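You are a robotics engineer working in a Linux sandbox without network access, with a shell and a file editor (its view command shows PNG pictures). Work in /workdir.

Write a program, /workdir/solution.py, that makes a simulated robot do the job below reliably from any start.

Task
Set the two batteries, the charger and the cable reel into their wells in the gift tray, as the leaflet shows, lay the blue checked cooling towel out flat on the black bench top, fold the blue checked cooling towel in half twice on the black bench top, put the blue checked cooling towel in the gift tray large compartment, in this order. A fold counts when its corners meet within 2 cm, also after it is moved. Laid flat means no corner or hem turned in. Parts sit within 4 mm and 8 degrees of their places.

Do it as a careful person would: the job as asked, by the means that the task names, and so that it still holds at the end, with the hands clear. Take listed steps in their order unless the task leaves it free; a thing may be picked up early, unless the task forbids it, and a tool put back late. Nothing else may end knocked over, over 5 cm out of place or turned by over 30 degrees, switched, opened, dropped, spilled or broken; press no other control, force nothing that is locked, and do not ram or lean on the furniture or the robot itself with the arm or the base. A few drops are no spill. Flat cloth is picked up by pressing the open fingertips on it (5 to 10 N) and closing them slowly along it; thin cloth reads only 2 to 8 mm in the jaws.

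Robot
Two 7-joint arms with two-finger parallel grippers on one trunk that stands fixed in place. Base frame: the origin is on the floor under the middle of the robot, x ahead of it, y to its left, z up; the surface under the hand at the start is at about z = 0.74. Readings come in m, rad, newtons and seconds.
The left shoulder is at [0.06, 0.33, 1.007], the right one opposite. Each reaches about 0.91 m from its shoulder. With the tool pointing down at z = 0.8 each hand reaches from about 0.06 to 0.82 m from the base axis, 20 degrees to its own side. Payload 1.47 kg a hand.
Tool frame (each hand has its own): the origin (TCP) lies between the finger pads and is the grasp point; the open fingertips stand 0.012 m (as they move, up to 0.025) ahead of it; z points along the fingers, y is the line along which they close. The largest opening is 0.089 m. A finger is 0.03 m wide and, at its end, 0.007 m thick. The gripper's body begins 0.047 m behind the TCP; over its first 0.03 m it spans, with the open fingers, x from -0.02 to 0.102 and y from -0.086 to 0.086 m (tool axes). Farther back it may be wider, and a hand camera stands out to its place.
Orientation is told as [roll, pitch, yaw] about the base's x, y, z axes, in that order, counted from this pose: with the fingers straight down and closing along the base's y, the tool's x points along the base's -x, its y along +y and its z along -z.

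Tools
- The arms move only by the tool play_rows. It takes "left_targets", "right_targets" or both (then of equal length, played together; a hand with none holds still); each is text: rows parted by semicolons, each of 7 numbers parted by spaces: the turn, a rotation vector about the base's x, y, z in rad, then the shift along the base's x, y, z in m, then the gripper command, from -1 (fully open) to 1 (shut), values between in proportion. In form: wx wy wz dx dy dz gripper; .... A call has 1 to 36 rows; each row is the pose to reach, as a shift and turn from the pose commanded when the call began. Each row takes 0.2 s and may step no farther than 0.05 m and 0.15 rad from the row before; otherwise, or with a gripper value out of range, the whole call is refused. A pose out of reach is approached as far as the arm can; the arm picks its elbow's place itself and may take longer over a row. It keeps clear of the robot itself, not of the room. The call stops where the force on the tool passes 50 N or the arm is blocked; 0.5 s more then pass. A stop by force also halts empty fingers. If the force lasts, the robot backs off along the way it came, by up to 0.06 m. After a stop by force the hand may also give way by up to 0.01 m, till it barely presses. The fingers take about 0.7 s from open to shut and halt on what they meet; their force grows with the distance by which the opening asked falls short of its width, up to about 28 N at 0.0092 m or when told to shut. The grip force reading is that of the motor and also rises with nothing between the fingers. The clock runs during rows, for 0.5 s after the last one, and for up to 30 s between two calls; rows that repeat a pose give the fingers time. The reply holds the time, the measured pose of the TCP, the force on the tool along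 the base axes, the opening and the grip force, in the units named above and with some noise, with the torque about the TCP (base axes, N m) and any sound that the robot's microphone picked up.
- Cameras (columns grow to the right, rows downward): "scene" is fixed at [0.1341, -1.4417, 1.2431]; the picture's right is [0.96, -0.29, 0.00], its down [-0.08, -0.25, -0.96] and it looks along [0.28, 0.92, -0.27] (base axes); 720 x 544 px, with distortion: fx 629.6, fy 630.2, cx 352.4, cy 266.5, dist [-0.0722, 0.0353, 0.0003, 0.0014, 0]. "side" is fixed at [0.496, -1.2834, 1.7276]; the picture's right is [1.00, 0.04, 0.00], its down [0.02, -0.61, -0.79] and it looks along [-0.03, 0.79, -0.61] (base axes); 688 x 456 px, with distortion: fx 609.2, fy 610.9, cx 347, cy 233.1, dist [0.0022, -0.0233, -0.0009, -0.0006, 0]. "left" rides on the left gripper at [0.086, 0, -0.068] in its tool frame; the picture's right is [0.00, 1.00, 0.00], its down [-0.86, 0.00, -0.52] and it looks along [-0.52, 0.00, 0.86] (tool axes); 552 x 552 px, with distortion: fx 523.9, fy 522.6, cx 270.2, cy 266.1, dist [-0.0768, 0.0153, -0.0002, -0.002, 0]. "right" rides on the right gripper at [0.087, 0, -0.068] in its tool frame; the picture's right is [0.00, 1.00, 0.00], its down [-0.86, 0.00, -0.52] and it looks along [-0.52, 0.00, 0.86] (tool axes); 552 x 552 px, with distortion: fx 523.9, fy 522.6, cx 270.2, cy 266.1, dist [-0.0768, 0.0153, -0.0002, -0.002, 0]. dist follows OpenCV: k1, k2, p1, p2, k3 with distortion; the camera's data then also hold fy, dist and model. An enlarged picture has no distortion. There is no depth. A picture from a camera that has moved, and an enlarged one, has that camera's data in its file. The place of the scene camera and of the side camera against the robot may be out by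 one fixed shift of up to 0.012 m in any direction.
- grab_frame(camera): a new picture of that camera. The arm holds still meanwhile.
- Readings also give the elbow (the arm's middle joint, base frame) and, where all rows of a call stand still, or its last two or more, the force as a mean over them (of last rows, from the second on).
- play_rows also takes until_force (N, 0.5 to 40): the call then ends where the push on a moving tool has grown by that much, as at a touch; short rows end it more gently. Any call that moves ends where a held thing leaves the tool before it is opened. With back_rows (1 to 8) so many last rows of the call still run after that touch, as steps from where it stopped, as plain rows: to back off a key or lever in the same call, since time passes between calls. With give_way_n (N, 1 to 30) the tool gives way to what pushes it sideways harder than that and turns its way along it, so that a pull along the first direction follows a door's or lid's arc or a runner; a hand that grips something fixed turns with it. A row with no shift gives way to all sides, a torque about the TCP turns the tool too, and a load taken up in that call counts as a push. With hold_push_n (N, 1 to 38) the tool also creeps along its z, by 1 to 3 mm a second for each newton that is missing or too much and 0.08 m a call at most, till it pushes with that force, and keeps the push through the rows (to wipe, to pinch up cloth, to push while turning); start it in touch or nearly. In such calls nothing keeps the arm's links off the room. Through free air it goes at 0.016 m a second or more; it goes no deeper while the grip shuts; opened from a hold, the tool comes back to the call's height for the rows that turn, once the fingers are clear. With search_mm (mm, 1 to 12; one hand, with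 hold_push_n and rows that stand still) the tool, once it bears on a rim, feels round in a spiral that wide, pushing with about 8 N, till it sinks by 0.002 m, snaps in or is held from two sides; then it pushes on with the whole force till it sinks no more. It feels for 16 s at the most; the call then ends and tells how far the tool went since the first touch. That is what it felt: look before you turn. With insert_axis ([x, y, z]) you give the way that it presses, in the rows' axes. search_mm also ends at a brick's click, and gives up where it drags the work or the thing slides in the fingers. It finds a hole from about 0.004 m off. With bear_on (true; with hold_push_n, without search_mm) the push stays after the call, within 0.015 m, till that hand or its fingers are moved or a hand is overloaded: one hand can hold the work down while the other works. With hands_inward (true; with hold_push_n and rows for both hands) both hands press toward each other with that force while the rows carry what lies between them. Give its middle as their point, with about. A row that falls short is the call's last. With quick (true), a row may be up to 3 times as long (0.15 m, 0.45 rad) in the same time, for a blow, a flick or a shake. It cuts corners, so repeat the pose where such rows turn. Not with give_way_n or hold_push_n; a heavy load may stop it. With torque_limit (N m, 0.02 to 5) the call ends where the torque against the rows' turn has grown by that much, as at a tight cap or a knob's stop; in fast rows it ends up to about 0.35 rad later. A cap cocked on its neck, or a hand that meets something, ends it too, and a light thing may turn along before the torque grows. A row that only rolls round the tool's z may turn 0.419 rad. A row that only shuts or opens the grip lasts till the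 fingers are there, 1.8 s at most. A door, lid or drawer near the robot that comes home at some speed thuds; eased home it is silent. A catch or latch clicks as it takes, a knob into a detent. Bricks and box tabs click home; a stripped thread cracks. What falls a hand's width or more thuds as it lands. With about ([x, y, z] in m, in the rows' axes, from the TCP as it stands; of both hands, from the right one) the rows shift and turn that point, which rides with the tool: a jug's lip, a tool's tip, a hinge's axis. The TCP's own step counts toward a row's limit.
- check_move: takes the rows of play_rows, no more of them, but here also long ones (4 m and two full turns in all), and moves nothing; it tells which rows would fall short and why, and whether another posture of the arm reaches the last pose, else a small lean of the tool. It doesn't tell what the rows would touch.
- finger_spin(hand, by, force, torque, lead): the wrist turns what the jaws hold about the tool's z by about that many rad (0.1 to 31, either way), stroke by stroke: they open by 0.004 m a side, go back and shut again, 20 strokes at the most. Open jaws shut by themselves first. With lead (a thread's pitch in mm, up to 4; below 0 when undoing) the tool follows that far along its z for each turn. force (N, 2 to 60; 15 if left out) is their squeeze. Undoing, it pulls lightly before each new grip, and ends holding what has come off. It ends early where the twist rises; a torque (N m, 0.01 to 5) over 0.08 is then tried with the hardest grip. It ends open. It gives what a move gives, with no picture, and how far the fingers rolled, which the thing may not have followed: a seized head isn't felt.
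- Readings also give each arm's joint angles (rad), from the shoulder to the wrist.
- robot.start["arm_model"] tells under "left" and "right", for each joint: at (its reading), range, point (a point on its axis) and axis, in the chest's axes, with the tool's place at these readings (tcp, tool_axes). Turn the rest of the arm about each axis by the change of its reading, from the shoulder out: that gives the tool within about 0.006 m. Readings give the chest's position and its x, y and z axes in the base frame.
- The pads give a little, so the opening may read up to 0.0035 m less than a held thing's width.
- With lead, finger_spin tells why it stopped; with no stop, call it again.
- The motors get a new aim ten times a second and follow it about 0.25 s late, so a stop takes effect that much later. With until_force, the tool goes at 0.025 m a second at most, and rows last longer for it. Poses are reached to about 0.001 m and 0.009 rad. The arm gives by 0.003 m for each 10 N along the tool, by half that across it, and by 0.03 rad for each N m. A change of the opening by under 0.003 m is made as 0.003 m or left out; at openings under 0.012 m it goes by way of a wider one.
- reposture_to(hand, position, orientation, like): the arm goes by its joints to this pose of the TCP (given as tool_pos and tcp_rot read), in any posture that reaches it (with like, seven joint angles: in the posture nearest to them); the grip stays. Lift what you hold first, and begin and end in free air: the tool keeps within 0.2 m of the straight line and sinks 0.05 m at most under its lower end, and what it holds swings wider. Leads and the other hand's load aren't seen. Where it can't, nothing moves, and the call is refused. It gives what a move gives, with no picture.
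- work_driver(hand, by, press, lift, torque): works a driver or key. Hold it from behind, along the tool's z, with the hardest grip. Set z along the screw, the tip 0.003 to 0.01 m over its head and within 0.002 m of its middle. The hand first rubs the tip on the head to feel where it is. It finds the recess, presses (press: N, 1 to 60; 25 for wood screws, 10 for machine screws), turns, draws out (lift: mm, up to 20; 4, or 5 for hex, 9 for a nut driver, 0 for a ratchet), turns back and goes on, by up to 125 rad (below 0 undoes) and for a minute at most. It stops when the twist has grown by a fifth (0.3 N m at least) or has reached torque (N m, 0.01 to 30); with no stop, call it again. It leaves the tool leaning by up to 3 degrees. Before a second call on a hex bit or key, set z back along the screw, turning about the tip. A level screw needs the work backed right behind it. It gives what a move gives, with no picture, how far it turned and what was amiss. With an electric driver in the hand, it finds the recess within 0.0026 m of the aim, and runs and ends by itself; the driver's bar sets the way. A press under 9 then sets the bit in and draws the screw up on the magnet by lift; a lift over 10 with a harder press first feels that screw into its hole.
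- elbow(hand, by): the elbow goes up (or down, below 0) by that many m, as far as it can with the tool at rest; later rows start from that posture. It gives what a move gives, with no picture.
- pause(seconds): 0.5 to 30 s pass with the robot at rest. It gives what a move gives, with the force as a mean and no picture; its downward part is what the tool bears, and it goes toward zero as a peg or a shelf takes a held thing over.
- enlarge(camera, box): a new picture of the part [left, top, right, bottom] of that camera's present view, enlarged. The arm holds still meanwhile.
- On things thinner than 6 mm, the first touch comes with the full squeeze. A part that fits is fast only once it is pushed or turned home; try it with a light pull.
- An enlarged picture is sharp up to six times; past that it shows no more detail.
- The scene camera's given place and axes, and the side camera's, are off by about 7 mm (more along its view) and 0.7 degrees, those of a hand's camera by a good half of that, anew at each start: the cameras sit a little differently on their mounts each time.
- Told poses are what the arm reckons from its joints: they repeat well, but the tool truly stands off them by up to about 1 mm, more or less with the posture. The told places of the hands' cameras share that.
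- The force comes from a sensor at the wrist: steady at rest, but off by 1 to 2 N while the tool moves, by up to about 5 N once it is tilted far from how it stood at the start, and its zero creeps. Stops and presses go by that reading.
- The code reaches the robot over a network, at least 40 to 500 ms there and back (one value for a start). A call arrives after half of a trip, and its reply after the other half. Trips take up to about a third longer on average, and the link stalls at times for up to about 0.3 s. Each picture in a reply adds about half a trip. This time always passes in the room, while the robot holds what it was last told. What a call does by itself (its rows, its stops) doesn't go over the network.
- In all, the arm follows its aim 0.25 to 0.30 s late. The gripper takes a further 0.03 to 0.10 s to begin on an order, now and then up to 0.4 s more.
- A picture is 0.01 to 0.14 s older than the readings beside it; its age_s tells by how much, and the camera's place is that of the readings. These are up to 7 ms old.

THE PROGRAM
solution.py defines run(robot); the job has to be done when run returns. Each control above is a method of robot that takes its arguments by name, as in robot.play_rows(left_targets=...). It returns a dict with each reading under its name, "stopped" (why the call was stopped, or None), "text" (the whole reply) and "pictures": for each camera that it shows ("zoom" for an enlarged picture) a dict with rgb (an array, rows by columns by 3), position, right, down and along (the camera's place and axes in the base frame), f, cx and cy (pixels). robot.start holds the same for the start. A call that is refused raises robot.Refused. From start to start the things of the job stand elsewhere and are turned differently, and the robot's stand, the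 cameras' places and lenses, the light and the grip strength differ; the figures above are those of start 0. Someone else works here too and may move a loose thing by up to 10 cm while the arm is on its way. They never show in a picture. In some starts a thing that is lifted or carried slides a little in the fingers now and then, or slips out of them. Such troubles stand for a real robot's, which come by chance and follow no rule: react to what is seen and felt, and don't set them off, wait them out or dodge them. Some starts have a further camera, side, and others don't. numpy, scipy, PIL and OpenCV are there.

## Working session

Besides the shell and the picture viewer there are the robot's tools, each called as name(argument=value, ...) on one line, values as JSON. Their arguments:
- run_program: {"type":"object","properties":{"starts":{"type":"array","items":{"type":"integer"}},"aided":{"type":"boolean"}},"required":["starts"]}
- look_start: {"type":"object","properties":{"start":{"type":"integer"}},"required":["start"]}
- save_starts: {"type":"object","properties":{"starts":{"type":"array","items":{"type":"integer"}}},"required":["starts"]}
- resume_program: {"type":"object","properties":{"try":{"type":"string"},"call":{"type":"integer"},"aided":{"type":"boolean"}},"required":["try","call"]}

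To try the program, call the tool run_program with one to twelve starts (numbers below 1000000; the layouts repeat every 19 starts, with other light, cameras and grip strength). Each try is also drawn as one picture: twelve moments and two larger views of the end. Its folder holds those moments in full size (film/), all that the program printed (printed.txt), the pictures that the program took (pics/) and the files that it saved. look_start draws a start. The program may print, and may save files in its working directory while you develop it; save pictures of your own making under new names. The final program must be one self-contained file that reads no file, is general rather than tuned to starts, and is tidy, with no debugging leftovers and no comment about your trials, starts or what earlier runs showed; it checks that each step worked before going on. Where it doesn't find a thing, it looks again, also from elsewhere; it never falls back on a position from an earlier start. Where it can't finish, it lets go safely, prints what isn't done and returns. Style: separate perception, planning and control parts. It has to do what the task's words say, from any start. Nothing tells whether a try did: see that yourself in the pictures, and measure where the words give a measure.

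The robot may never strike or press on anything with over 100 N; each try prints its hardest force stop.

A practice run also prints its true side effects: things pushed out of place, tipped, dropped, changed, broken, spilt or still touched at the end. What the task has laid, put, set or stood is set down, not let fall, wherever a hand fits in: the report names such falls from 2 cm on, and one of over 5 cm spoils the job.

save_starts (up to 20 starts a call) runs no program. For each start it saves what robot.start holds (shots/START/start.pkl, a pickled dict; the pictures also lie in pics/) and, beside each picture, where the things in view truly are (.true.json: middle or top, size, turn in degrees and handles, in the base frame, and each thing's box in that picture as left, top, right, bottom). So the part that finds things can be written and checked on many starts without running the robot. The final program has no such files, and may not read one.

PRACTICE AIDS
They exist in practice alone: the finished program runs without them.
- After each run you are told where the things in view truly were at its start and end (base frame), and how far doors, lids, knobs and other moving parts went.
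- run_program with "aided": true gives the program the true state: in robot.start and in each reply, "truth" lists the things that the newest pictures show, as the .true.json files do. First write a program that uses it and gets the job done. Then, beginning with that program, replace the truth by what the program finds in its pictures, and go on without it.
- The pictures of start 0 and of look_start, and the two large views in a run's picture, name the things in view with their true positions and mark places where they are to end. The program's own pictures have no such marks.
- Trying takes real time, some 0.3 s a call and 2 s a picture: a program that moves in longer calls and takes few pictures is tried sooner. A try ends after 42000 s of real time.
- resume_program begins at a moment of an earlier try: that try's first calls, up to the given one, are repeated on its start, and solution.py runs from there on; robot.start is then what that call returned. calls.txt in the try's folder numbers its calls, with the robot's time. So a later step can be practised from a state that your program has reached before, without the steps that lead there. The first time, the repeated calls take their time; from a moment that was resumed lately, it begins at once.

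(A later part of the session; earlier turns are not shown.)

```bash
cd /workdir/dev; cat e_parts.py; cat lg.sh; cat sub.py
```

```text
# ---------------------------------------------------------------- the job: getting to know the bench

class Unfinished(Exception):
    """A step that could not be done."""


class Bench:
    """The robot at the bench, and what it has seen there."""

    def __init__(self, robot):
        self.arms, self.eyes = Arms(robot), Eyes(robot)
        self.tray = None
        self.parts = []

    def park(self, hand):
        self.arms.travel({hand: parking_pose(hand)}, clear=0.9)
        self.arms.straighten(hand)

    def look_at(self, hand, xy, distance):
        """A picture of a spot on the bench from above, or None where the arm cannot take one."""
        target = at_height(xy, BENCH_Z)
        pose = (viewpoint(hand, target, distance, SIDE[hand] * math.pi, self.tray)
                or viewpoint(hand, target, distance, middle_yaw(hand, target), self.tray))
        if pose is None:
            return None
        if self.arms.pose[hand].opening == 0:
            pose.opening = 0.0
        self.arms.travel({hand: pose}, clear=0.86)
        return self.eyes.look(hand)

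    def locate_tray(self):
        """Searches for the tray, then measures it from straight above."""
        spots = [] if self.tray is None else [self.tray.centre]
        for xy in spots + [(0.5, -0.3), (0.65, -0.3), (0.5, -0.55), (0.5, -0.05), (0.35, -0.3)]:
            view = self.look_at("right", xy, 0.55)
            tray = view and find_tray(view)
            view = tray and self.look_at("right", tray.centre + [0.0, -0.02], 0.45)
            tray = view and find_tray(view)
            if tray:
                self.tray = tray
                return
        raise Unfinished("the gift tray was not found")

    def find_edge(self):
        """How far ahead the bench begins."""
        for xy in ((0.35, 0.0), (0.45, -0.1), (0.3, 0.1)):
            view = self.look_at("right", xy, 0.45)
            edge = view and find_bench_edge(view)
            if edge:
                return edge
        raise Unfinished("the bench's edge was not found")

    def note_parts(self, view, kinds=(BATTERY, CHARGER, REEL)):
        seen = [part for kind in kinds for part in find_parts(view, kind, self.tray)]
        self.parts = seen + [old for old in self.parts if all(old.gap_to(new) > 0.025 for new in seen)]
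        return seen

    def search_parts(self, enough):
        """Looks over the bench, nearer and nearer, until `enough` holds for the parts seen."""
        near = [(-0.12, -0.08), (-0.12, 0.17), (-0.08, 0.4), (-0.1, -0.25), (0.0, 0.0), (0.12, 0.45), (-0.15, 0.62)]
        for distance, shift in ((0.5, (0.0, 0.0)), (0.36, (-0.04, 0.1)), (0.42, (0.05, -0.06))):
            for spot in near:
                if enough(self.parts):
                    return True
                xy = self.tray.points(at_height(np.add(spot, shift), 0.0))
                view = xy[1] < 0.3 and self.look_at("right", xy, distance)
                if view:
                    self.note_parts(view)
        return enough(self.parts)

    def calibrate(self, hand):
        """Finds how a hand's camera sits on its mount, from several views of one resting part."""
        for _ in range(3):
            plans = [(calibration_poses(hand, part.p, self.tray), part) for part in self.parts if part.kind is not CHARGER]
            poses, part = max(plans, key=lambda plan: len(plan[0]) + 0.5 * (plan[1].kind is REEL), default=([], None))
            sightings = []
            for pose in poses:
                self.arms.travel({hand: pose}, clear=0.86)
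                view = self.eyes.look(hand)
                seen = [new for new in self.note_parts(view, [part.kind]) if new.gap_to(part) < 0.03]
                sightings += [(view.picture, new) for new in seen[:1]]
            if len(sightings) < max(2, len(poses) - 2):
                self.parts = [other for other in self.parts if other is not part]
                continue
            mount, misfits = fit_mount(sightings)
            if np.median(misfits) < 1.0 and misfits.max() < 3.0:
                self.eyes.mount[hand] = mount
                return

    def get_to_know(self):
        self.park("left")
        self.locate_tray()
        self.search_parts(lambda parts: len(parts) >= len(WELLS))
        self.calibrate("right")
        self.park("right")
        self.calibrate("left")
        self.park("left")
        self.locate_tray()


# ---------------------------------------------------------------- the job: parts into their wells

class PartSetter:
    """Sets the parts into their wells with the right hand."""
    hand = "right"

    def __init__(self, bench):
        self.bench, self.arms, self.eyes = bench, bench.arms, bench.eyes
        self.filled, self.troubled = [], False

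    @property
    def seated(self):
        return [self.bench.tray.seat(well) for well in self.filled]

    def set_all(self):
        for _ in range(3):
            for well in WELLS:
                if well not in self.filled:
                    self.fill(well)
            if self.troubled:  # a part that fell may have knocked another
                self.filled = list(filter(self.is_seated, WELLS))
            if len(self.filled) == len(WELLS):
                return
        raise Unfinished("the parts do not stay in their wells")

    def fill(self, well):
        for _ in range(10):
            if self.troubled and self.clear_tray(well) or self.try_to_set(well):
                self.filled.append(well)
                return
            self.troubled = True
        raise Unfinished("the %s is not in its well" % well[0].name)

    def try_to_set(self, well):
        part = self.hover_over(well[0])
        held = part and self.pick_up(part)
        return bool(held) and self.insert(held, well) and self.is_seated(well)

    def hover_over(self, kind):
        """Brings the open hand just above a loose part and returns the part once it is seen at rest there."""
        bench, part = self.bench, None
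        for _ in range(10):
            if part is None:
                if not bench.search_parts(lambda parts: any(part.kind is kind for part in parts)):
                    return None
                part, lift = next(part for part in bench.parts if part.kind is kind), 0.07
            grasp = grasp_pose(self.hand, part, bench.tray, bench.parts)
            self.arms.travel({self.hand: grasp.shifted(lift * UP).but(opening=FULL_OPENING)}, clear=grasp.p[2] + lift)
            view = self.eyes.look(self.hand)
            bench.parts = [other for other in bench.parts if other is not part]
            seen = min(bench.note_parts(view, [kind]), key=part.gap_to, default=None)
            if seen and lift < 0.05 and seen.gap_to(part) < 0.002:
                return pointed_right_way(view, seen)
            lift = 0.04 if seen and seen.gap_to(part) < 0.02 else 0.07
            part = seen
        return None

    def lower(self, goal, guarded=0.024):
        """Lowers the hand, for the last part of the way by touch. Returns how far above the goal it stopped."""
        arms, hand = self.arms, self.hand
        arms.move({hand: goal.at_z(min(goal.p[2] + guarded, arms.pose[hand].p[2]))}, step=0.02)
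        arms.move({hand: goal}, step=0.003, until_force=3.5)
        return arms.pose[hand].p[2] - goal.p[2]

    def grip_at(self, grasp, shut_to, rise=0.0):
        """Lowers the open fingers to a grasp and shuts them. False if they were held up or have caught nothing."""
        arms, hand = self.arms, self.hand
        short = self.lower(grasp, 0.028)
        if short > 0.007:
            return False
        arms.move({hand: grasp.shifted((rise + 1.3 * max(short, 0.0)) * UP).but(opening=shut_to)}, jaw=0.012, settle=1)
        return self.holds()

    def holds(self):
        return self.arms.opening(self.hand) > self.arms.pose[self.hand].opening + 0.008

    def let_go(self, rise=0.06):
        arms, hand = self.arms, self.hand
        arms.move({hand: arms.pose[hand].but(opening=min(arms.opening(hand) + 0.007, FULL_OPENING))}, jaw=0.1, settle=1)
        arms.move({hand: arms.pose[hand].shifted(rise * UP)}, step=0.02)

    def pick_up(self, part):
        """Grips and lifts a part. Returns it as it hangs in the hand, or None."""
        arms, hand, kind = self.arms, self.hand, part.kind
        grasp = grasp_pose(hand, part, self.bench.tray, self.bench.parts)
        grasp.yaw = wrap(grasp.yaw, arms.pose[hand].yaw, math.pi)
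        if self.grip_at(grasp, max(kind.width - 0.02, 0.0)) and abs(arms.opening(hand) - kind.width) < 0.005:
            before = arms.pose[hand]
            self.bench.parts = [other for other in self.bench.parts if other.gap_to(part) > 0.02]
            arms.move({hand: before.shifted(CARRY_LIFT * UP)}, step=0.025)
            if self.holds():
                return carried(replace(part, yaw=before.yaw) if kind is REEL else part, before, arms.pose[hand])
        self.let_go()
        return None

    def insert(self, held, well):
        """Carries the held part to its well and lets it in. A part that will not go in is set aside."""
        arms, hand, bench = self.arms, self.hand, self.bench
        at, depth = arms.pose[hand], WELL_RIM + 0.001 + fingertip_lead(held.kind.width)
        for aside in ((0, 0), (0, 0.0018), (0.002, 0), (-0.002, 0), (0, -0.0018)):
            arms.travel({hand: pose_to_set(hand, at, held, bench.tray.seat(well)).at_z(at.p[2])}, clear=at.p[2])
            tray = refine_tray(self.eyes.look(hand), bench.tray, 0.005)
            check_held(carried(held, at, arms.pose[hand]), tray, bench.tray, arms.opening(hand))
            if tray.quality < 0.13 or not self.holds():
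                break
            bench.tray = replace(bench.tray, centre=bench.tray.centre + (tray.seat(well).p - bench.tray.seat(well).p)[:2])
            short = self.lower(pose_to_set(hand, at, held, tray.seat(well)).shifted(at_height(aside, 0.0)).at_z(depth))
            note("lowered", short * 1000, arms.force(hand))
            if short < 0.002 and self.holds():
                self.let_go(0.025)
                return True
            arms.move({hand: arms.pose[hand].at_z(at.p[2])}, step=0.02)
            if short > 0.0075:  # higher than a bracket would hold it: it has slid in the fingers
                break
        self.set_aside(held.kind, CARRY_LIFT)
        return False

    def set_aside(self, kind, lift):
        """Sets a held part, whose underside is at most `lift` over the bench, down at a clear place."""
        arms, hand = self.arms, self.hand
        spot, now = spare_spot(self.bench.tray, self.bench.parts), arms.pose[hand]
        if self.holds():
            arms.travel({hand: now.but(p=at_height(spot, now.p[2]), yaw=np.clip(now.yaw, -5.0, 0.0))})
        if self.holds():
            self.lower(arms.pose[hand].shifted(-(lift + 0.002) * UP), lift)
            self.bench.parts.insert(0, Part(kind, at_height(spot, BENCH_Z + kind.height / 2), now.yaw))
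        self.let_go()

    def is_seated(self, well):
        """Feels the top of what is in a well: a part that rests on the brackets stands too high."""
        arms, hand, seat = self.arms, self.hand, self.bench.tray.seat(well)
        goal = upright_pose(hand, seat.p[:2], TRAY_FLOOR + seat.kind.height - 0.004, seat.yaw, 0.0, self.bench.tray)
        goal.yaw = wrap(goal.yaw, arms.pose[hand].yaw, math.pi)
        arms.travel({hand: goal.shifted(0.03 * UP)}, clear=goal.p[2] + 0.03)
        error = self.lower(goal) - 0.004
        arms.move({hand: arms.pose[hand].at_z(0.83)})
        note("seated", error * 1000)
        return abs(error) < 0.002

    def look_for_stray(self, kind):
        bench, outline, xy = self.bench, None, self.bench.tray.centre
        for distance in (0.5, 0.3):
            view = bench.look_at(self.hand, xy, distance)
            closer = view and find_stray(view, kind, bench.tray, self.seated)
            note("stray", _D.n - 1, closer is not None and bounding_box(closer), true_part(kind, xy))
            if closer is None:
                break
            outline, xy = closer, bounding_box(closer)[0]
        return outline

    def clear_tray(self, well):
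        """Takes out a part that has come to lie in the tray or at its wall. True if it lies in its well instead."""
        bench, kind = self.bench, well[0]
        bench.locate_tray()
        for attempt in range(9):
            outline = self.look_for_stray(kind)
            if outline is None:
                break
            if np.linalg.norm(bounding_box(outline)[0] - bench.tray.seat(well).p[:2]) < 0.003 and self.is_seated(well):
                return True
            others = self.seated + [part for part in bench.parts if part.kind is not kind]
            grasps = stray_grasps(self.hand, kind, outline, bench.tray, others)[:2]
            if attempt % 3 >= len(grasps):
                self.drag(outline)
            elif self.take_out(kind, grasps[attempt % 3]):
                break
        return False

    def take_out(self, kind, grasp):
        arms, hand = self.arms, self.hand
        arms.travel({hand: grasp.at_z(0.83)}, clear=0.83)
        shut_to = max(grasp.opening - 0.038, 0.0)
        if self.grip_at(grasp, shut_to, fingertip_lead(shut_to) - fingertip_lead(grasp.opening)):
            tips = arms.pose[hand].p[2] - fingertip_lead(arms.opening(hand))
            arms.move({hand: arms.pose[hand].shifted(0.036 * UP)}, step=0.02)
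            note("taken", arms.opening(hand), tips, true_part(kind, grasp.p))
            if self.holds():
                self.set_aside(kind, tips + 0.036 - BENCH_Z - 0.003)
                return True
        self.let_go()
        return False

    def drag(self, outline):
        """Presses lightly on a part that the fingers cannot get round and draws it away from the walls."""
        arms, hand, tray = self.arms, self.hand, self.bench.tray
        middle, lie, _, _ = bounding_box(outline)
        x, y = tray.local(middle)
        toward = tray.points([0.0, WELLS_Y if y < DIVIDER_Y else COMPARTMENT_Y, 0.0])[:2] - middle
        goal = upright_pose(hand, middle, TRAY_FLOOR + 0.01, lie, 0.0, tray)
        arms.travel({hand: goal.at_z(0.84)}, clear=0.84)
        self.lower(goal, 0.05)
        shift = unit(toward) * (0.03 if tray.covers(middle) else -0.03)
        arms.move({hand: arms.pose[hand].shifted(at_height(shift, 0.0))}, step=0.004, hold_push_n=3)
        note("dragged", arms.pose[hand].p, arms.force(hand))
        arms.move({hand: arms.pose[hand].at_z(0.84)})
#!/bin/bash
# lg.sh GLOB [exclude-regex]
for d in /workdir/runs/$1; do echo "== $(basename $d)"; (grep -q '^edge' $d/log.txt && sed -n '/^edge/,$p' $d/log.txt || cat $d/log.txt) | grep -v "${2:-^  span\|^hover}" | sed 's/\b0\.\([0-9]\)/.\1/g' | cut -c1-200; done
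def sub(f,a,b,n=1):
    s=open(f).read(); assert s.count(a)>=1,(f,a); open(f,'w').write(s.replace(a,b) if n==0 else s.replace(a,b,n))
def between(f,a,b,new):
    s=open(f).read(); i=s.index(a); j=s.index(b,i) if b else len(s); open(f,'w').write(s[:i]+new+s[j:])
```

```bash
cd /workdir/dev; cat b_see.py b_tray.py
```

```text
# ---------------------------------------------------------------- perception: cameras

class View:
    """A picture and its camera. `mount` corrects the camera's place (shift, turn) on its hand."""

    def __init__(self, picture, mount=(0.0,) * 6):
        self.picture = picture
        told = np.column_stack([picture["right"], picture["down"], picture["along"]])
        self.centre = picture["position"] + told @ mount[:3]
        self.axes = told @ Rotation.from_rotvec(mount[3:]).as_matrix()
        self.focal = np.array([picture["f"], picture.get("fy", picture["f"])])
        self.middle = np.array([picture["cx"], picture["cy"]])
        self.lens = np.array(picture.get("dist", np.zeros(5)), float)
        self.size = np.array(picture["rgb"].shape[1::-1])

    def rgb(self):
        """The picture without its colour cast, judged by its dull pixels."""
        rgb = self.picture["rgb"].astype(np.float32)
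        sample = cv2.blur(rgb, (5, 5))[::4, ::4].reshape(-1, 3) + 1
        shares = sample / sample.mean(axis=1, keepdims=True)
        dull = (np.ptp(shares, axis=1) < 0.3) & (sample.min(axis=1) > 12) & (sample.max(axis=1) < 240)
        return rgb / np.median(shares[dull], axis=0) if dull.sum() > 200 else rgb

    def slopes(self, points):
        local = (np.asarray(points, float) - self.centre) @ self.axes
        return local[..., :2] / np.maximum(local[..., 2:], 1e-3)

    def pixels(self, points):
        x, y = np.moveaxis(np.clip(self.slopes(points), -1.2, 1.2), -1, 0)
        k1, k2, p1, p2, k3 = self.lens
        r2 = x * x + y * y
        radial = 1 + r2 * (k1 + r2 * (k2 + r2 * k3))
        bent = np.stack([x * radial + 2 * p1 * x * y + p2 * (r2 + 2 * x * x),
                         y * radial + 2 * p2 * x * y + p1 * (r2 + 2 * y * y)], axis=-1)
        return self.middle + self.focal * bent

    def slopes_at(self, pixels):
        bent = (np.asarray(pixels, float).reshape(-1, 1, 2) - self.middle) / self.focal
        return cv2.undistortPoints(bent, np.eye(3), self.lens).reshape(-1, 2)

    def on_level(self, pixels, z):
        """Where the rays of these pixels meet the level plane at height z."""
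        slopes = self.slopes_at(pixels)
        rays = np.column_stack([slopes, np.ones(len(slopes))]) @ self.axes.T
        return self.centre[:2] + rays[:, :2] * (z - self.centre[2]) / np.minimum(rays[:, 2:], -1e-3)

    def shows(self, points, margin=3):
        """Which points lie in the picture, clear of its border and of the open fingers."""
        pixels, slopes = self.pixels(points), self.slopes(points)
        inside = np.all((pixels >= margin) & (pixels <= self.size - 1 - margin), axis=-1)
        return inside & ~((slopes[..., 1] > 0.15) & (np.abs(slopes[..., 0]) > 0.33))

    def sample(self, points, image=None):
        """The colours (or the values of `image`) seen at a two-dimensional array of points."""
        at = self.pixels(points).astype(np.float32)
        return cv2.remap(self.rgb if image is None else image, at[..., 0], at[..., 1], cv2.INTER_LINEAR)


# ---------------------------------------------------------------- perception: rigid parts

def rounded_cylinder(radius, length, edge):
    """Points on the rims of a cylinder that stands along z."""
    around = np.linspace(0, 2 * math.pi, 48, endpoint=False)
    return np.array([[*heading(a) * (radius - edge * (1 - math.cos(b))),
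                      end * (length / 2 - edge * (1 - math.sin(b)))]
                     for a in around for b in (0.0, 0.8, 1.57) for end in (-1, 1)])


def rounded_box(size, edge):
    ball = np.array([unit(v) for v in itertools.product((0, 1, 2), repeat=3) if any(v)])
    corner = np.array(size) / 2 - edge + edge * ball
    return np.concatenate([corner * signs for signs in itertools.product((-1, 1), repeat=3)])


@dataclass(eq=False)
class Kind:
    """A kind of part, with points on its surface and the mix of red, green and blue that shows it up.

    Its x axis is its length and points to its marked end: a battery's plus pole, the charger's port."""
    name: str
    length: float
    width: float
    height: float
    hull: np.ndarray
    colour: tuple


BATTERY = Kind("battery", 0.065, 0.018, 0.018, rounded_cylinder(0.009, 0.065, 0.001)[:, ::-1], (-1, 0, 1))
CHARGER = Kind("charger", 0.052, 0.036, 0.022, rounded_box((0.052, 0.036, 0.022), 0.003), (0.4, 0.4, 0.2))
REEL = Kind("cable reel", 0.046, 0.046, 0.018, rounded_cylinder(0.023, 0.018, 0.0003), (1, -1, 0))
COMPASS = np.array([heading(a) for a in np.linspace(0, 2 * math.pi, 40, endpoint=False)])


@dataclass(eq=False)
class Part:
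    """A part as seen. `outline` is its extent in the picture toward each point of the COMPASS."""
    kind: Kind
    p: np.ndarray
    yaw: float
    outline: np.ndarray = None
    misfit: float = 0.0

    def points(self, local):
        return self.p + np.asarray(local) @ Rotation.from_rotvec(self.yaw * UP).as_matrix().T

    def gap_to(self, other):
        return np.linalg.norm((self.p - other.p)[:2])

    def nudged(self, x, y, turn):
        return replace(self, p=self.p + [x, y, 0.0], yaw=self.yaw + turn)

    def outline_errors(self, view, swell):
        """How far, in pixels, the seen outline stands out from the expected one all around."""
        extents = view.slopes(self.points(self.kind.hull)) @ COMPASS.T
        seen, most = self.outline - swell / view.focal[0], extents.max(axis=0)
        if self.kind is CHARGER:  # a shaded side may be as dark as the bench
            least = extents[self.kind.hull[:, 2] > self.kind.height / 2 - 0.0031].max(axis=0)
            return (seen - np.clip(seen, least, most)) * view.focal[0]
        return (seen - most) * view.focal[0]


def colour_signal(rgb, kind):
    signal = rgb @ np.float32(kind.colour)
    return signal * (np.ptp(rgb, axis=2) < 0.3 * rgb.max(axis=2)) if kind is CHARGER else signal


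def has_colour(rgb, kind):
    return colour_signal(rgb, kind) > (0.4 if kind is BATTERY else 0.12) * (rgb @ np.abs(np.float32(kind.colour)) + 40)


def coloured_patches(view, kind):
    """Outlines (pixels) of the patches that have the colour of this kind of part."""
    rgb = cv2.GaussianBlur(view.rgb, (0, 0), 0.7)
    signal = colour_signal(rgb, kind)
    if kind is CHARGER:
        dark, light = np.percentile(signal, [35, 99.8])
        levels = [(signal > dark + share * (light - dark), 0.35) for share in (0.35, 0.55, 0.8)]
    else:
        levels = [(has_colour(rgb, kind), 0.25)]
    for seeds, share in levels:
        labels, _ = ndimage.label(cv2.morphologyEx(seeds.astype(np.uint8), cv2.MORPH_CLOSE, np.ones((5, 5))))
        for index, box in enumerate(ndimage.find_objects(labels), 1):
            if not 120 < (labels[box] == index).sum() < 60000:
                continue
            pad = 4 + (box[0].stop - box[0].start) // 3
            box = tuple(slice(max(s.start - pad, 0), s.stop + pad) for s in box)
            seed = labels[box] == index
            ground = np.percentile(signal[box][~seed], 60) if kind is CHARGER else 0.0
            level = ground + share * (np.median(signal[box][seed]) - ground)
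            fine = cv2.resize(signal[box], None, fx=3, fy=3, interpolation=cv2.INTER_LINEAR) > level
            pieces, _ = ndimage.label(fine)
            own = np.isin(pieces, np.unique(pieces[1::3, 1::3][seed])) & fine
            if own.any():
                hull = cv2.convexHull(cv2.findNonZero(own.astype(np.uint8))).reshape(-1, 2)
                yield (hull - 1) / 3 + [box[1].start, box[0].start]


def fit_part(view, guess, pixels):
    """The pose near the guess in which a part best explains an outline; its misfit is in metres."""
    guess = replace(guess, outline=(view.slopes_at(pixels) @ COMPASS.T).max(axis=0))
    freedom = np.array([0.05, 0.05, 1.0])

    def errors(v):
        return np.concatenate([guess.nudged(*v[:3] * freedom).outline_errors(view, v[3]), v[:3], [2 * v[3] - 1]])

    fit = least_squares(errors, [0, 0, 0, 0.5], loss="soft_l1", f_scale=0.7, x_scale="jac", max_nfev=40)
    part = guess.nudged(*fit.x[:3] * freedom)
    part.misfit = np.sqrt(np.mean(fit.fun[:-4] ** 2)) * np.linalg.norm(part.p - view.centre) / view.focal[0]
    return part


def find_parts(view, kind, tray):
    """The parts of a kind that lie on the bench, wholly in view."""
    parts = []
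    for pixels in coloured_patches(view, kind):
        z = BENCH_Z + kind.height / 2
        middle, yaw, length, _ = bounding_box(view.on_level(pixels, z))
        p = at_height(middle, z)
        if 0.7 < length / kind.length < 1.6 and not tray.covers(p) and not tray.in_leaflet_zone(p):
            fits = [fit_part(view, Part(kind, p, yaw + extra), pixels)
                    for extra in ((0.0, math.pi / 2) if kind is CHARGER else (0.0,))]
            parts.append(min(fits, key=lambda part: part.misfit))
    parts = sorted((p for p in parts if p.misfit < 0.0009 and view.shows(p.points(kind.hull)).all()),
                   key=lambda part: part.misfit)
    return [part for k, part in enumerate(parts) if all(part.gap_to(better) > 0.015 for better in parts[:k])]


def fit_mount(sightings):
    """A hand camera's mounting error from pictures of one resting part: (mount, misfits in pixels)."""
    first = sightings[0][1]

    def errors(v):
        rows = []
        for picture, seen in sightings:
            part = replace(first, outline=seen.outline).nudged(*v[6:8] / 1000, v[8] / 30)
            errors = part.outline_errors(View(picture, v[:6] * MOUNT_SPREAD), 0.0)
            rows.append(errors - np.clip(errors.mean(), v[9] - 0.4, v[9] + 0.4))
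        return np.concatenate([*rows, v[:6], [1e-3 * v[8], 2 * (v[9] - 0.5)]])

    fit = least_squares(errors, np.zeros(10), loss="soft_l1", f_scale=1.0)
    misfits = fit.fun[:-8].reshape(len(sightings), -1)
    return fit.x[:6] * MOUNT_SPREAD, np.sqrt(np.mean(misfits ** 2, axis=1))


def pointed_right_way(view, part):
    """The part with its yaw toward its marked end, as told by the end that faces the camera."""
    if part.kind is REEL:
        return part
    part = replace(part, yaw=wrap(part.yaw, angle_of(view.centre - part.p), math.pi))
    up, across = np.meshgrid(np.arange(-28, 21) * 0.00025, np.arange(-52, 53) * 0.00025, indexing="ij")
    face = view.sample(part.points(np.dstack([np.full(up.shape, part.kind.length / 2), across, up])))
    off_middle = np.abs(across[0])
    if part.kind is BATTERY:  # the bare metal disc is smaller at the plus pole
        face = face[16:, off_middle < 0.0076]
        blue = (face[..., 2] - face[..., 0]) / (face[..., 2] + face[..., 0] + 10)
        marked = np.percentile((blue < 0.5 * np.percentile(blue, 92)).sum(axis=1), 85) * 0.00025 < 0.0098
    else:  # the port is a dark slot
        light = face.mean(axis=2) + 2
        marked = np.min(light[:, off_middle < 0.004].mean(axis=1) / light[:, off_middle > 0.009].mean(axis=1)) < 0.6
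    return part if marked else replace(part, yaw=part.yaw + math.pi)


# ---------------------------------------------------------------- perception: the tray

TRAY_HALF, COMPARTMENT_HALF = np.array([0.125, 0.15]), np.array([0.122, 0.098])
TRAY_FLOOR, TRAY_RIM, WELL_RIM = BENCH_Z + 0.004, BENCH_Z + 0.03, BENCH_Z + 0.015
DIVIDER_Y, WELLS_Y, COMPARTMENT_Y = -0.0505, -0.0995, 0.049
# The leaflet's order: each part, its well's place in the row, and the way its marked end points.
WELLS = ((BATTERY, -0.094, math.pi / 2), (BATTERY, -0.052, math.pi / 2),
         (CHARGER, 0.008, -math.pi / 2), (REEL, 0.08, math.pi / 2))


def wall_edges(walls):
    """Points on both edges of the walls' light tops, with the level normals toward the top.

    A wall is given by the two ends of its middle line, its top's width and its height."""
    points, normals = [], []
    for a, b, width, z in walls:
        a, b = np.array(a), np.array(b)
        for xy, side in itertools.product(np.linspace(a, b, max(2, round(np.linalg.norm(b - a) / 0.004))), (-1, 1)):
            normals.append(at_height(side * left_of(unit(b - a)), 0.0))
            points.append(at_height(xy, z) - normals[-1] * width / 2)
    return np.array(points), np.array(normals)


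def tray_walls():
    x, y = TRAY_HALF - 0.0015
    return ([((at, -0.135), (at, 0.135), 0.003, TRAY_RIM) for at in (-x, x)]
            + [((-0.11, at), (0.11, at), 0.003, TRAY_RIM) for at in (-y, DIVIDER_Y, y)])


def well_walls():
    walls = []
    for (kind, at, _), side, end in itertools.product(WELLS, (-1, 1), (-1, 1)):
        x, y = kind.width / 2, kind.length / 2
        walls += [((at + side * (x + 0.0027), WELLS_Y + end * 0.016),
                   (at + side * (x + 0.0027), WELLS_Y + end * (y - 0.001)), 0.0012, WELL_RIM),
                  ((at + side * 0.002, WELLS_Y + end * (y + 0.0027)),
                   (at + side * x, WELLS_Y + end * (y + 0.0027)), 0.0012, WELL_RIM)]
    return walls


TRAY_EDGES = wall_edges(tray_walls() + well_walls())


@dataclass
class Tray:
    """Where the tray stands. Its x axis runs along the row of wells, away from the robot."""
    centre: np.ndarray
    yaw: float
    quality: float = 0.0

    def points(self, local):
        return at_height(self.centre, 0.0) + np.asarray(local) @ Rotation.from_rotvec(self.yaw * UP).as_matrix().T

    def local(self, points):
        along = heading(self.yaw)
        return (np.asarray(points)[..., :2] - self.centre) @ np.column_stack([along, left_of(along)])

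    def covers(self, points, margin=0.0):
        return np.all(np.abs(self.local(points)) < TRAY_HALF + margin, axis=-1)

    def in_leaflet_zone(self, points):
        """Which points lie in the space behind the tray where the leaflet leans on its stand."""
        x, y = np.moveaxis(self.local(points), -1, 0)
        height = np.asarray(points)[..., 2] - BENCH_Z
        return (x > 0.135 + 0.5 * height) & (y < 0.38) & (height < 0.3)

    def ground_under(self, points):
        """How high the tray, or else the bench, is where a finger comes down."""
        past_divider = self.local(points)[..., 1] - DIVIDER_Y
        on_wall = ~self.covers(points, -0.003) | (np.abs(past_divider) < 0.0015)
        return np.select([~self.covers(points), on_wall, past_divider < 0], [BENCH_Z, TRAY_RIM, WELL_RIM], TRAY_FLOOR)

    def seat(self, well):
        """A part as it should sit in its well."""
        kind, at, yaw = well
        return Part(kind, self.points([at, WELLS_Y, TRAY_FLOOR + kind.height / 2]), self.yaw + yaw)


def refine_tray(view, tray, reach):
    """The tray's pose, up to `reach` off the given one, that puts its edges on those of the picture."""
    local, normals = TRAY_EDGES
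    step = reach / 20
    offsets = np.arange(-44, 45) * step
    probes = tray.points(local[:, None] + offsets[:, None] * normals[:, None])
    seen = view.shows(probes[:, 24:65:20]).all(axis=1)
    if min(np.abs(normals[seen]).sum(axis=0)[:2]) < 8:
        return replace(tray, quality=0.0)
    light = np.log(view.rgb.mean(axis=2) + 25)
    slope = ndimage.gaussian_filter1d(view.sample(probes[seen], light), max(1.0, 0.0003 / step), axis=1, order=1)
    slope /= np.abs(slope).max(axis=1, keepdims=True) + 0.003
    local, normals = local[seen], normals[seen]
    pivot = local[:, :2].mean(axis=0)
    arms = local[:, :2] - pivot
    levers = np.column_stack([normals[:, :2], (normals[:, 1] * arms[:, 0] - normals[:, 0] * arms[:, 1]) / 0.2])
    best = np.zeros(3)
    for spacing, count in ((2.0, 10), (0.3, 6)):
        trials = best + spacing * np.array(list(itertools.product(range(-count, count + 1), repeat=3)))
        at = np.clip(44 + trials @ levers.T, 0, 87.99)
        low, rows = at.astype(int), np.arange(len(levers))
        scores = (slope[rows, low] * (1 + low - at) + slope[rows, low + 1] * (at - low)).mean(axis=1)
        best = trials[scores.argmax()]
    turn = best[2] * step / 0.2
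    shift = best[:2] * step - turn * left_of(pivot)
    return Tray(tray.points(at_height(shift, 0.0))[:2], tray.yaw + turn, float(scores.max()))


def find_tray(view):
    """Searches a picture for the tray's light rim and divider. None if it is not there."""
    cell, half = 0.003, 130
    middle = view.on_level(view.middle, TRAY_RIM)[0]
    grid = np.stack(np.meshgrid(*[(np.arange(2 * half + 1) - half) * cell] * 2, indexing="ij"), axis=-1) + middle
    grid = np.dstack([grid, np.full(grid.shape[:2], TRAY_RIM)])
    light = cv2.GaussianBlur(view.sample(grid, np.log(cv2.blur(view.rgb.mean(axis=2), (3, 3)) + 25)), (0, 0), 0.7)
    slopes = [np.clip(np.gradient(light, axis=k), -0.08, 0.08) * view.shows(grid, 8) for k in (0, 1)]
    local, normals = wall_edges(tray_walls())
    outer = np.sum(normals[:, :2] * local[:, :2], axis=1) < 0
    local, normals = local[outer], normals[outer]
    best = (0.035 * len(local), None)
    for yaw in np.arange(-0.6, 0.61, 0.025):
        turned = Tray(np.zeros(2), yaw)
        cells = tuple(np.round(turned.points(local)[:, :2] / cell).astype(int).T + 70)
        score = 0.0
        for k in (0, 1):
            kernel = np.zeros((141, 141), np.float32)
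            np.add.at(kernel, cells, turned.points(normals)[:, k])
            score = score + cv2.filter2D(slopes[k].astype(np.float32), -1, kernel, borderType=cv2.BORDER_CONSTANT)
        if score.max() > best[0]:
            best = (score.max(), Tray(grid[np.unravel_index(score.argmax(), score.shape)][:2], yaw))
    return best[1] and refine_tray(view, refine_tray(view, best[1], 0.01), 0.005)


def white_patch(rgb, free):
    """On a plan with cells of 1 mm, the broad patch that is lighter than the tray's floor."""
    light = cv2.morphologyEx(colour_signal(rgb, CHARGER), cv2.MORPH_CLOSE, disc(5)) * free
    light = cv2.morphologyEx(light, cv2.MORPH_OPEN, disc(13))
    floor = cv2.morphologyEx(light, cv2.MORPH_OPEN, disc(55))
    peak = np.unravel_index(np.argmax(light), light.shape)
    ground = cv2.dilate(floor, disc(71))[peak]
    note("white", light[peak], ground, floor.max())
    labels, _ = ndimage.label(light > ground + 0.35 * (light[peak] - ground))
    return (labels == labels[peak]) & (light[peak] > 1.1 * floor.max())


def find_stray(view, kind, tray, seated):
    """The outline from above of a part that lies in the tray or at its wall, tilted or not. None if there is none."""
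    local = np.stack(np.meshgrid(np.arange(-210, 150), np.arange(-235, 236), [0]), axis=-1)[:, :, 0] * 0.001
    points = tray.points(local + (TRAY_FLOOR + kind.height) * UP)
    rgb = cv2.GaussianBlur(view.sample(points), (0, 0), 0.8)
    free = view.shows(points).astype(np.uint8)
    for part in (part for part in seated if part.kind is kind):
        hidden = tray.local(view.on_level(view.pixels(part.points(kind.hull * 1.06)), TRAY_FLOOR + kind.height))
        cv2.fillConvexPoly(free, cv2.convexHull(np.int32(np.round((hidden - local[0, 0, :2]) * 1000))), 0)
    if kind is CHARGER:
        patches = white_patch(rgb, free)
    else:
        patches = cv2.morphologyEx(has_colour(rgb, kind) * free, cv2.MORPH_OPEN, disc(5)) > 0
    labels, count = ndimage.label(cv2.dilate(patches.astype(np.uint8), disc(27)))
    pieces = [points[patches & (labels == label)][:, :2] for label in range(1, count + 1)]
    pieces = [piece for piece in pieces if 250 < len(piece) < 3500 and tray.covers(piece, 0.02).any()]
    return cv2.convexHull(np.float32(max(pieces, key=len))).reshape(-1, 2).astype(float) if pieces else None
```

```bash
cd /workdir/dev; cat t20.py; cat t16.py; cat ld.py | head -40; ./lg.sh '06[12]_*' | head -80
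```

```text
from t18 import *
r=lambda v:(np.asarray(v)*1000).round().astype(int)
ph={k:-v*2*math.pi/30 for k,v in dict(right=-3.1,far=6.6,left=12.3,near=-7.2).items()}; PH=np.array([ph['near'],ph['left']])
for a in sys.argv[1:]:
    run,nums=a.split(':'); q,s=run.split('s')
    for n in nums.split(','):
        f=glob.glob('/workdir/runs/%s_start%s/snap_%03d_*.pkl'%(q,s,int(n)))[0]; sh,p=sheet_of(f,.748); C=np.array(tw(p)['own_corners'])
        g,_=leading_corner(blue_cloth(sh.view,Tray(*p['area'][1:])),C[:,:2].mean(0))
        t,o=sh.stack_at(g,PH,1,3); print(run,n,'top-outer',r(o.edges@(t.p-o.p)),'tips-outer',*[r(o.edges@(c[:2]-o.p)) for c in C],'%.2f'%t.score)
"""t16.py COLS SIZE HALF run:snaps  -> plan view round the towel (x up, y left), true corners marked"""
from env import *
ims=[];lab=[]; half=float(sys.argv[3])
for a in sys.argv[4:]:
    run,nums=a.split(':'); r,s=run.split('s')
    for n in nums.split(','):
        n,_,k=n.partition('/')
        p=load(glob.glob('/workdir/runs/%s_start%s/snap_%03d_*.pkl'%(r,s,int(n)))[0]); v=View(p,p['mount']); t=tw(p)
        C=np.array(t['own_corners']); c=C[[int(q) for q in k]].mean(0) if k else np.array(t['centre'])
        N=int(sys.argv[2]); g=(np.arange(N)-N/2)*2*half/N; X,Y=np.meshgrid(c[0]-g,c[1]-g,indexing='ij')
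        im=np.clip(v.sample(np.dstack([X,Y,np.full(X.shape,.745)]))[...,::-1],0,255).astype(np.uint8).copy()
        for i,q in enumerate(v.on_level(v.pixels(C),.745)):
            q=tuple(int(u) for u in ((c[:2]-q)*N/2/half+N/2)[::-1]); cv2.circle(im,q,3,(0,0,255),1); cv2.putText(im,'%d'%i,(q[0]+3,q[1]+12),0,.4,(0,255,255),1)
        ims.append(im); lab.append('%s:%s'%(run,n))
mont('/workdir/v/a.jpg',ims,int(sys.argv[1]),int(sys.argv[2]),labels=lab)
import pickle, glob, numpy as np, cv2, sys
sys.path.insert(0,'/workdir/dev')
from mont import mont
def load(f): return pickle.load(open(f,'rb'))
def proj(pic, P):
    d = np.asarray(P,float) - pic['position']
    z = d @ pic['along']; x = d @ pic['right'] / z; y = d @ pic['down'] / z
    k1, k2, p1, p2, k3 = pic.get('dist', np.zeros(5))
    r2 = x * x + y * y; k = 1 + k1 * r2 + k2 * r2 ** 2 + k3 * r2 ** 3
    xd = x * k + 2 * p1 * x * y + p2 * (r2 + 2 * x * x); yd = y * k + p1 * (r2 + 2 * y * y) + 2 * p2 * x * y
    return np.stack([pic['cx'] + pic['f'] * xd, pic['cy'] + pic.get('fy', pic['f']) * yd],-1)
def tw(pic):
    t=[t for t in pic.get('truth') or [] if 'towel' in t['name']]
    return t[0] if t else None
def ortho(pic, c, half=0.25, res=0.001, z=0.741):
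    n=int(2*half/res); g=(np.arange(n)-n/2+0.5)*res
    X,Y=np.meshgrid(c[0]-g,c[1]-g,indexing='ij')
    uv=proj(pic,np.stack([X,Y,np.full_like(X,z)],-1)).astype(np.float32)
    return cv2.remap(pic['rgb'][...,::-1],uv[...,0],uv[...,1],cv2.INTER_CUBIC)
def marked(pic):
    im=np.ascontiguousarray(pic['rgb'][...,::-1]).copy(); t=tw(pic)
    if t:
        for i,q in enumerate(proj(pic,t['own_corners'])):
            q=tuple(int(np.clip(v,-1e4,1e4)) for v in q); cv2.circle(im,q,4,(0,0,255),1); cv2.putText(im,str(i),(q[0]+4,q[1]-4),0,0.5,(0,0,255),1)
    return im
if __name__=='__main__':
    fs=[f for a in sys.argv[3:] for f in sorted(glob.glob(a))]
    mont('/workdir/v/a.jpg',[marked(load(f)) for f in fs],int(sys.argv[1]),int(sys.argv[2]),labels=[f.split('/')[-2][4:]+' '+f.split('/')[-1][5:-4] for f in fs])
== 061_start25
048s25
survey 1 call 252 .508 ([144. 401. 150. 397.] 3 (3 3 0 7)) 01:10,-4,-4 z4 23:-19,-9,-2 z2
align (right [10  1] 1.438) (left [22 -1] 1.446) 01:10,-4,-4 z4 23:-19,-9,-2 z2
  press (3.794 [1.04 .39 1.08]) (3.392 [-.16 -.4   2.08])
  slid (3.972 [1.8 1.5 2.3]) (3.774 [ 1.5 -1.1  3.4])
survey 2 call 266 .499 ([148. 402. 142. 395.] 4 (2 4 0 4)) 01:4,-1,-6 z7 23:0,-4,1 z2
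align (right [3 0] 1.443) (left [ 2 -4] 1.363) 01:4,-1,-6 z7 23:0,-4,1 z2
  touch (2.000 .588 10.180 1.265)
pinched 3.600
survey 4 call 285 .257 ([149. 197. 150. 199.] 2 (5 1 2 0)) -10,-2,4 -3,-8,0 14,13,26 -2,-3,13 SPREAD 37
survey 5 call 311 .252 ([156. 192. 142. 200.] 3 (8 2 0 1)) -14,4,4 -7,-2,0 22,-3,4 -3,0,14 SPREAD 37
align (right [4 6] 1.385) -14,4,4 -7,-2,0 22,-3,4 -3,0,14 SPREAD 37
SHORT right [.344 .063 .805] -3.761 [.07  .098] [.342 .017 .846] -3.715 [.067 .087] (-1.033 -.569 1.826 2.152 .628 1.052 .998)
SHORT right [.344 .063 .805] -3.761 [.07  .098] [.342 .017 .846] -3.716 [.064 .085] (-1.033 -.569 1.824 2.152 .630 1.051 .998)
SHORT right [.344 .063 .775] -3.761 [.07  .098] [.342 .019 .893] -3.716 [.066 .086] (-.948 -.489 1.714 2.103 .518 1.138 1.070)
  press (127.864 [1.  .1 .5])
  slid (139.940 [.9 0.  .7])
SHORT right [.342 .019 .84 ] -3.716 [.066 .085] [.342 .019 .892] -3.719 [.069 .09 ] (-.956 -.492 1.721 2.098 .518 1.145 1.072)
survey 6 call 324 .252 ([156. 192. 142. 200.] 3 (8 2 0 1)) -14,4,4 -7,-2,0 22,-3,4 -3,0,14 SPREAD 37
align (right [4 6] 1.384) -14,4,4 -7,-2,0 22,-3,4 -3,0,14 SPREAD 37
SHORT right [.344 .063 .805] -3.761 [.07  .098] [.342 .014 .847] -3.712 [.06 .09] (-1.114 -.417 1.941 2.175 .454 .974 1.119)
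SHORT right [.344 .063 .805] -3.761 [.07  .098] [.342 .015 .846] -3.712 [.06 .09] (-1.117 -.422 1.946 2.171 .459 .974 1.117)
SHORT right [.344 .063 .775] -3.761 [.07  .098] [.342 .017 .896] -3.712 [.059 .093] (-.962 -.389 1.756 2.114 .407 1.101 1.147)
  press (131.166 [1.  .2 .4])
  slid (143.241 [.9 .1 .5])
SHORT right [.342 .017 .84 ] -3.712 [.06 .09] [.342 .017 .894] -3.720 [.06  .092] (-.963 -.393 1.759 2.115 .412 1.100 1.150)
survey 7 call 337 .252 ([156. 192. 142. 200.] 3 (8 2 0 1)) -14,4,4 -7,-2,0 22,-3,4 -3,0,14 SPREAD 37
align (right [  8 -20] 1.375) -14,4,4 -7,-2,0 22,-3,4 -3,0,14 SPREAD 37
SHORT right [.339 .093 .805] -.611 [.069 .098] [.337 .015 .855] -.896 [.059 .085] (.351 .162 .560 2.197 -.115 .913 -1.260)
SHORT right [.339 .093 .805] -.611 [.069 .098] [.337 .018 .855] -.897 [.06  .087] (.354 .169 .560 2.190 -.119 .916 -1.255)
SHORT right [.339 .093 .775] -.611 [.069 .098] [.337 .019 .896] -.889 [.059 .086] (.344 .096 .571 2.136 -.066 1.028 -1.300)
  press (125.657 [.8 .3 .4])
  slid (137.635 [.9 .2 .4])
STOP stopped in row 1 (left hand): the arm was blocked (arm near the other arm); the commanded pose is now the measured one 625.600 [.337 .023 .89 ]
survey 8 call 350 .252 ([156. 192. 142. 200.] 3 (8 2 0 1)) -14,4,4 -7,-2,0 22,-3,4 -3,0,14 SPREAD 37
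align (right [4 5] 1.384) -14,4,4 -7,-2,0 22,-3,4 -3,0,14 SPREAD 37
== tow [.446 .223] .990
  touch (4.000 1.809 3.720 -3.543)
pinched 6.000
packed 12 (([ .517 -.136] 3.121 .197 .162) [-.092 -.026] [.106 .138]) [[.426,-.053,.752],[.425,-.053,.745],[.417,-.086,.751],[.419,-.071,.759]] .270 spread 34
align tray 13 [0 0] 1.437 4,13,11 3,13,4 -5,-20,10 -3,-5,18 SPREAD 34
True
== 062_start21
048s21
survey 1 call 248 .502 ([144. 397. 150. 393.] 3 (3 1 0 0)) 01:5,-4,1 z7 23:4,-11,2 z2
align (right [5 0] 1.401) (left [-4  5] 1.452) 01:5,-4,1 z7 23:4,-11,2 z2
  press (3.386 [-.51 -.46  1.73]) (3.907 [-.22 -.05  1.85])
  slid (3.471 [1.4 .7 2.5]) (3.470 [ 1.2 -2.3  5.4])
survey 2 call 262 .505 ([146. 398. 149. 393.] 3 (4 1 1 1)) 01:3,-2,0 z7 23:4,-5,2 z2
align (right [0 0] 1.445) (left [0 0] 1.459) 01:3,-2,0 z7 23:4,-5,2 z2
  touch (2.000 1.486 7.630 -18.099)
pinched 3.200
survey 4 call 281 .259 ([145. 200. 151. 203.] 1 (2 1 1 0)) -9,-3,6 -5,-5,6 9,15,17 5,-6,10 SPREAD 27
survey 5 call 306 .252 ([147. 196. 147. 198.] 2 (3 3 0 0)) -4,-1,3 -2,-3,3 -1,7,8 6,-4,8 SPREAD 13
align (right [  1 -11] 1.433) -4,-1,3 -2,-3,3 -1,7,8 6,-4,8 SPREAD 13
SHORT right [ .452 -.021  .805] -3.859 [.079 .09 ] [ .438 -.082  .854] -3.782 [.071 .08 ] (.703 .169 -.113 2.164 -.010 .915 1.239)
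SHORT right [ .452 -.021  .805] -3.859 [.079 .09 ] [ .438 -.081  .855] -3.782 [.072 .081] (.703 .168 -.113 2.162 -.012 .918 1.239)
SHORT right [ .452 -.021  .775] -3.859 [.079 .09 ] [ .438 -.079  .895] -3.782 [.072 .081] (.703 .108 -.108 2.108 -.019 1.030 1.244)
  press (130.567 [-.3 -.1 -.5])
  slid (142.541 [-.2 -.2 -.4])
SHORT right [ .439 -.079  .84 ] -3.782 [.072 .081] [ .439 -.079  .894] -3.782 [.071 .08 ] (.703 .110 -.108 2.110 -.017 1.026 1.244)
survey 6 call 319 .252 ([147. 197. 147. 199.] 1 (3 3 1 0)) -4,-1,3 -2,-3,3 -1,7,8 6,-4,8 SPREAD 13
align (right [  1 -11] 1.435) -4,-1,3 -2,-3,3 -1,7,8 6,-4,8 SPREAD 13
SHORT right [ .452 -.02   .805] -3.860 [.079 .09 ] [ .437 -.081  .855] -3.784 [.069 .083] (.742 .168 -.150 2.164 -.007 .915 1.241)
SHORT right [ .452 -.02   .805] -3.860 [.079 .09 ] [ .437 -.081  .855] -3.784 [.068 .083] (.742 .168 -.150 2.166 -.007 .913 1.241)
SHORT right [ .452 -.02   .775] -3.860 [.079 .09 ] [ .438 -.079  .894] -3.784 [.068 .083] (.740 .108 -.145 2.112 -.017 1.025 1.248)
  press (129.564 [-.2 -.4 -.5])
  slid (141.540 [-.1 -.5 -.4])
SHORT right [ .438 -.079  .84 ] -3.784 [.068 .083] [ .438 -.079  .894] -3.784 [.068 .083] (.740 .108 -.145 2.112 -.017 1.025 1.248)
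survey 7 call 332 .252 ([147. 197. 147. 199.] 1 (3 3 0 0)) -4,-1,3 -2,-3,3 -1,7,8 6,-4,8 SPREAD 13
align (right [  1 -11] 1.433) -4,-1,3 -2,-3,3 -1,7,8 6,-4,8 SPREAD 13
SHORT right [ .452 -.02   .805] -3.860 [.079 .09 ] [ .437 -.081  .854] -3.778 [.069 .081] (.794 .171 -.202 2.166 .007 .911 1.225)
SHORT right [ .452 -.02   .805] -3.860 [.079 .09 ] [ .437 -.081  .854] -3.778 [.069 .081] (.794 .171 -.202 2.166 .007 .911 1.225)
SHORT right [ .452 -.02   .775] -3.860 [.079 .09 ] [ .439 -.078  .896] -3.778 [.069 .081] (.792 .110 -.197 2.107 -.009 1.030 1.236)
  press (130.961 [ .1 -.1 -.2])
  slid (143.038 [ .1  0.  -.3])
SHORT right [ .438 -.078  .84 ] -3.778 [.069 .081] [ .438 -.079  .89 ] -3.778 [.067 .076] (.791 .113 -.197 2.121 -.005 1.009 1.232)
survey 8 call 345 .252 ([147. 197. 147. 199.] 2 (3 3 0 0)) -4,-1,3 -2,-3,3 -1,7,8 6,-4,8 SPREAD 13
align (right [  1 -11] 1.435) -4,-1,3 -2,-3,3 -1,7,8 6,-4,8 SPREAD 13
```

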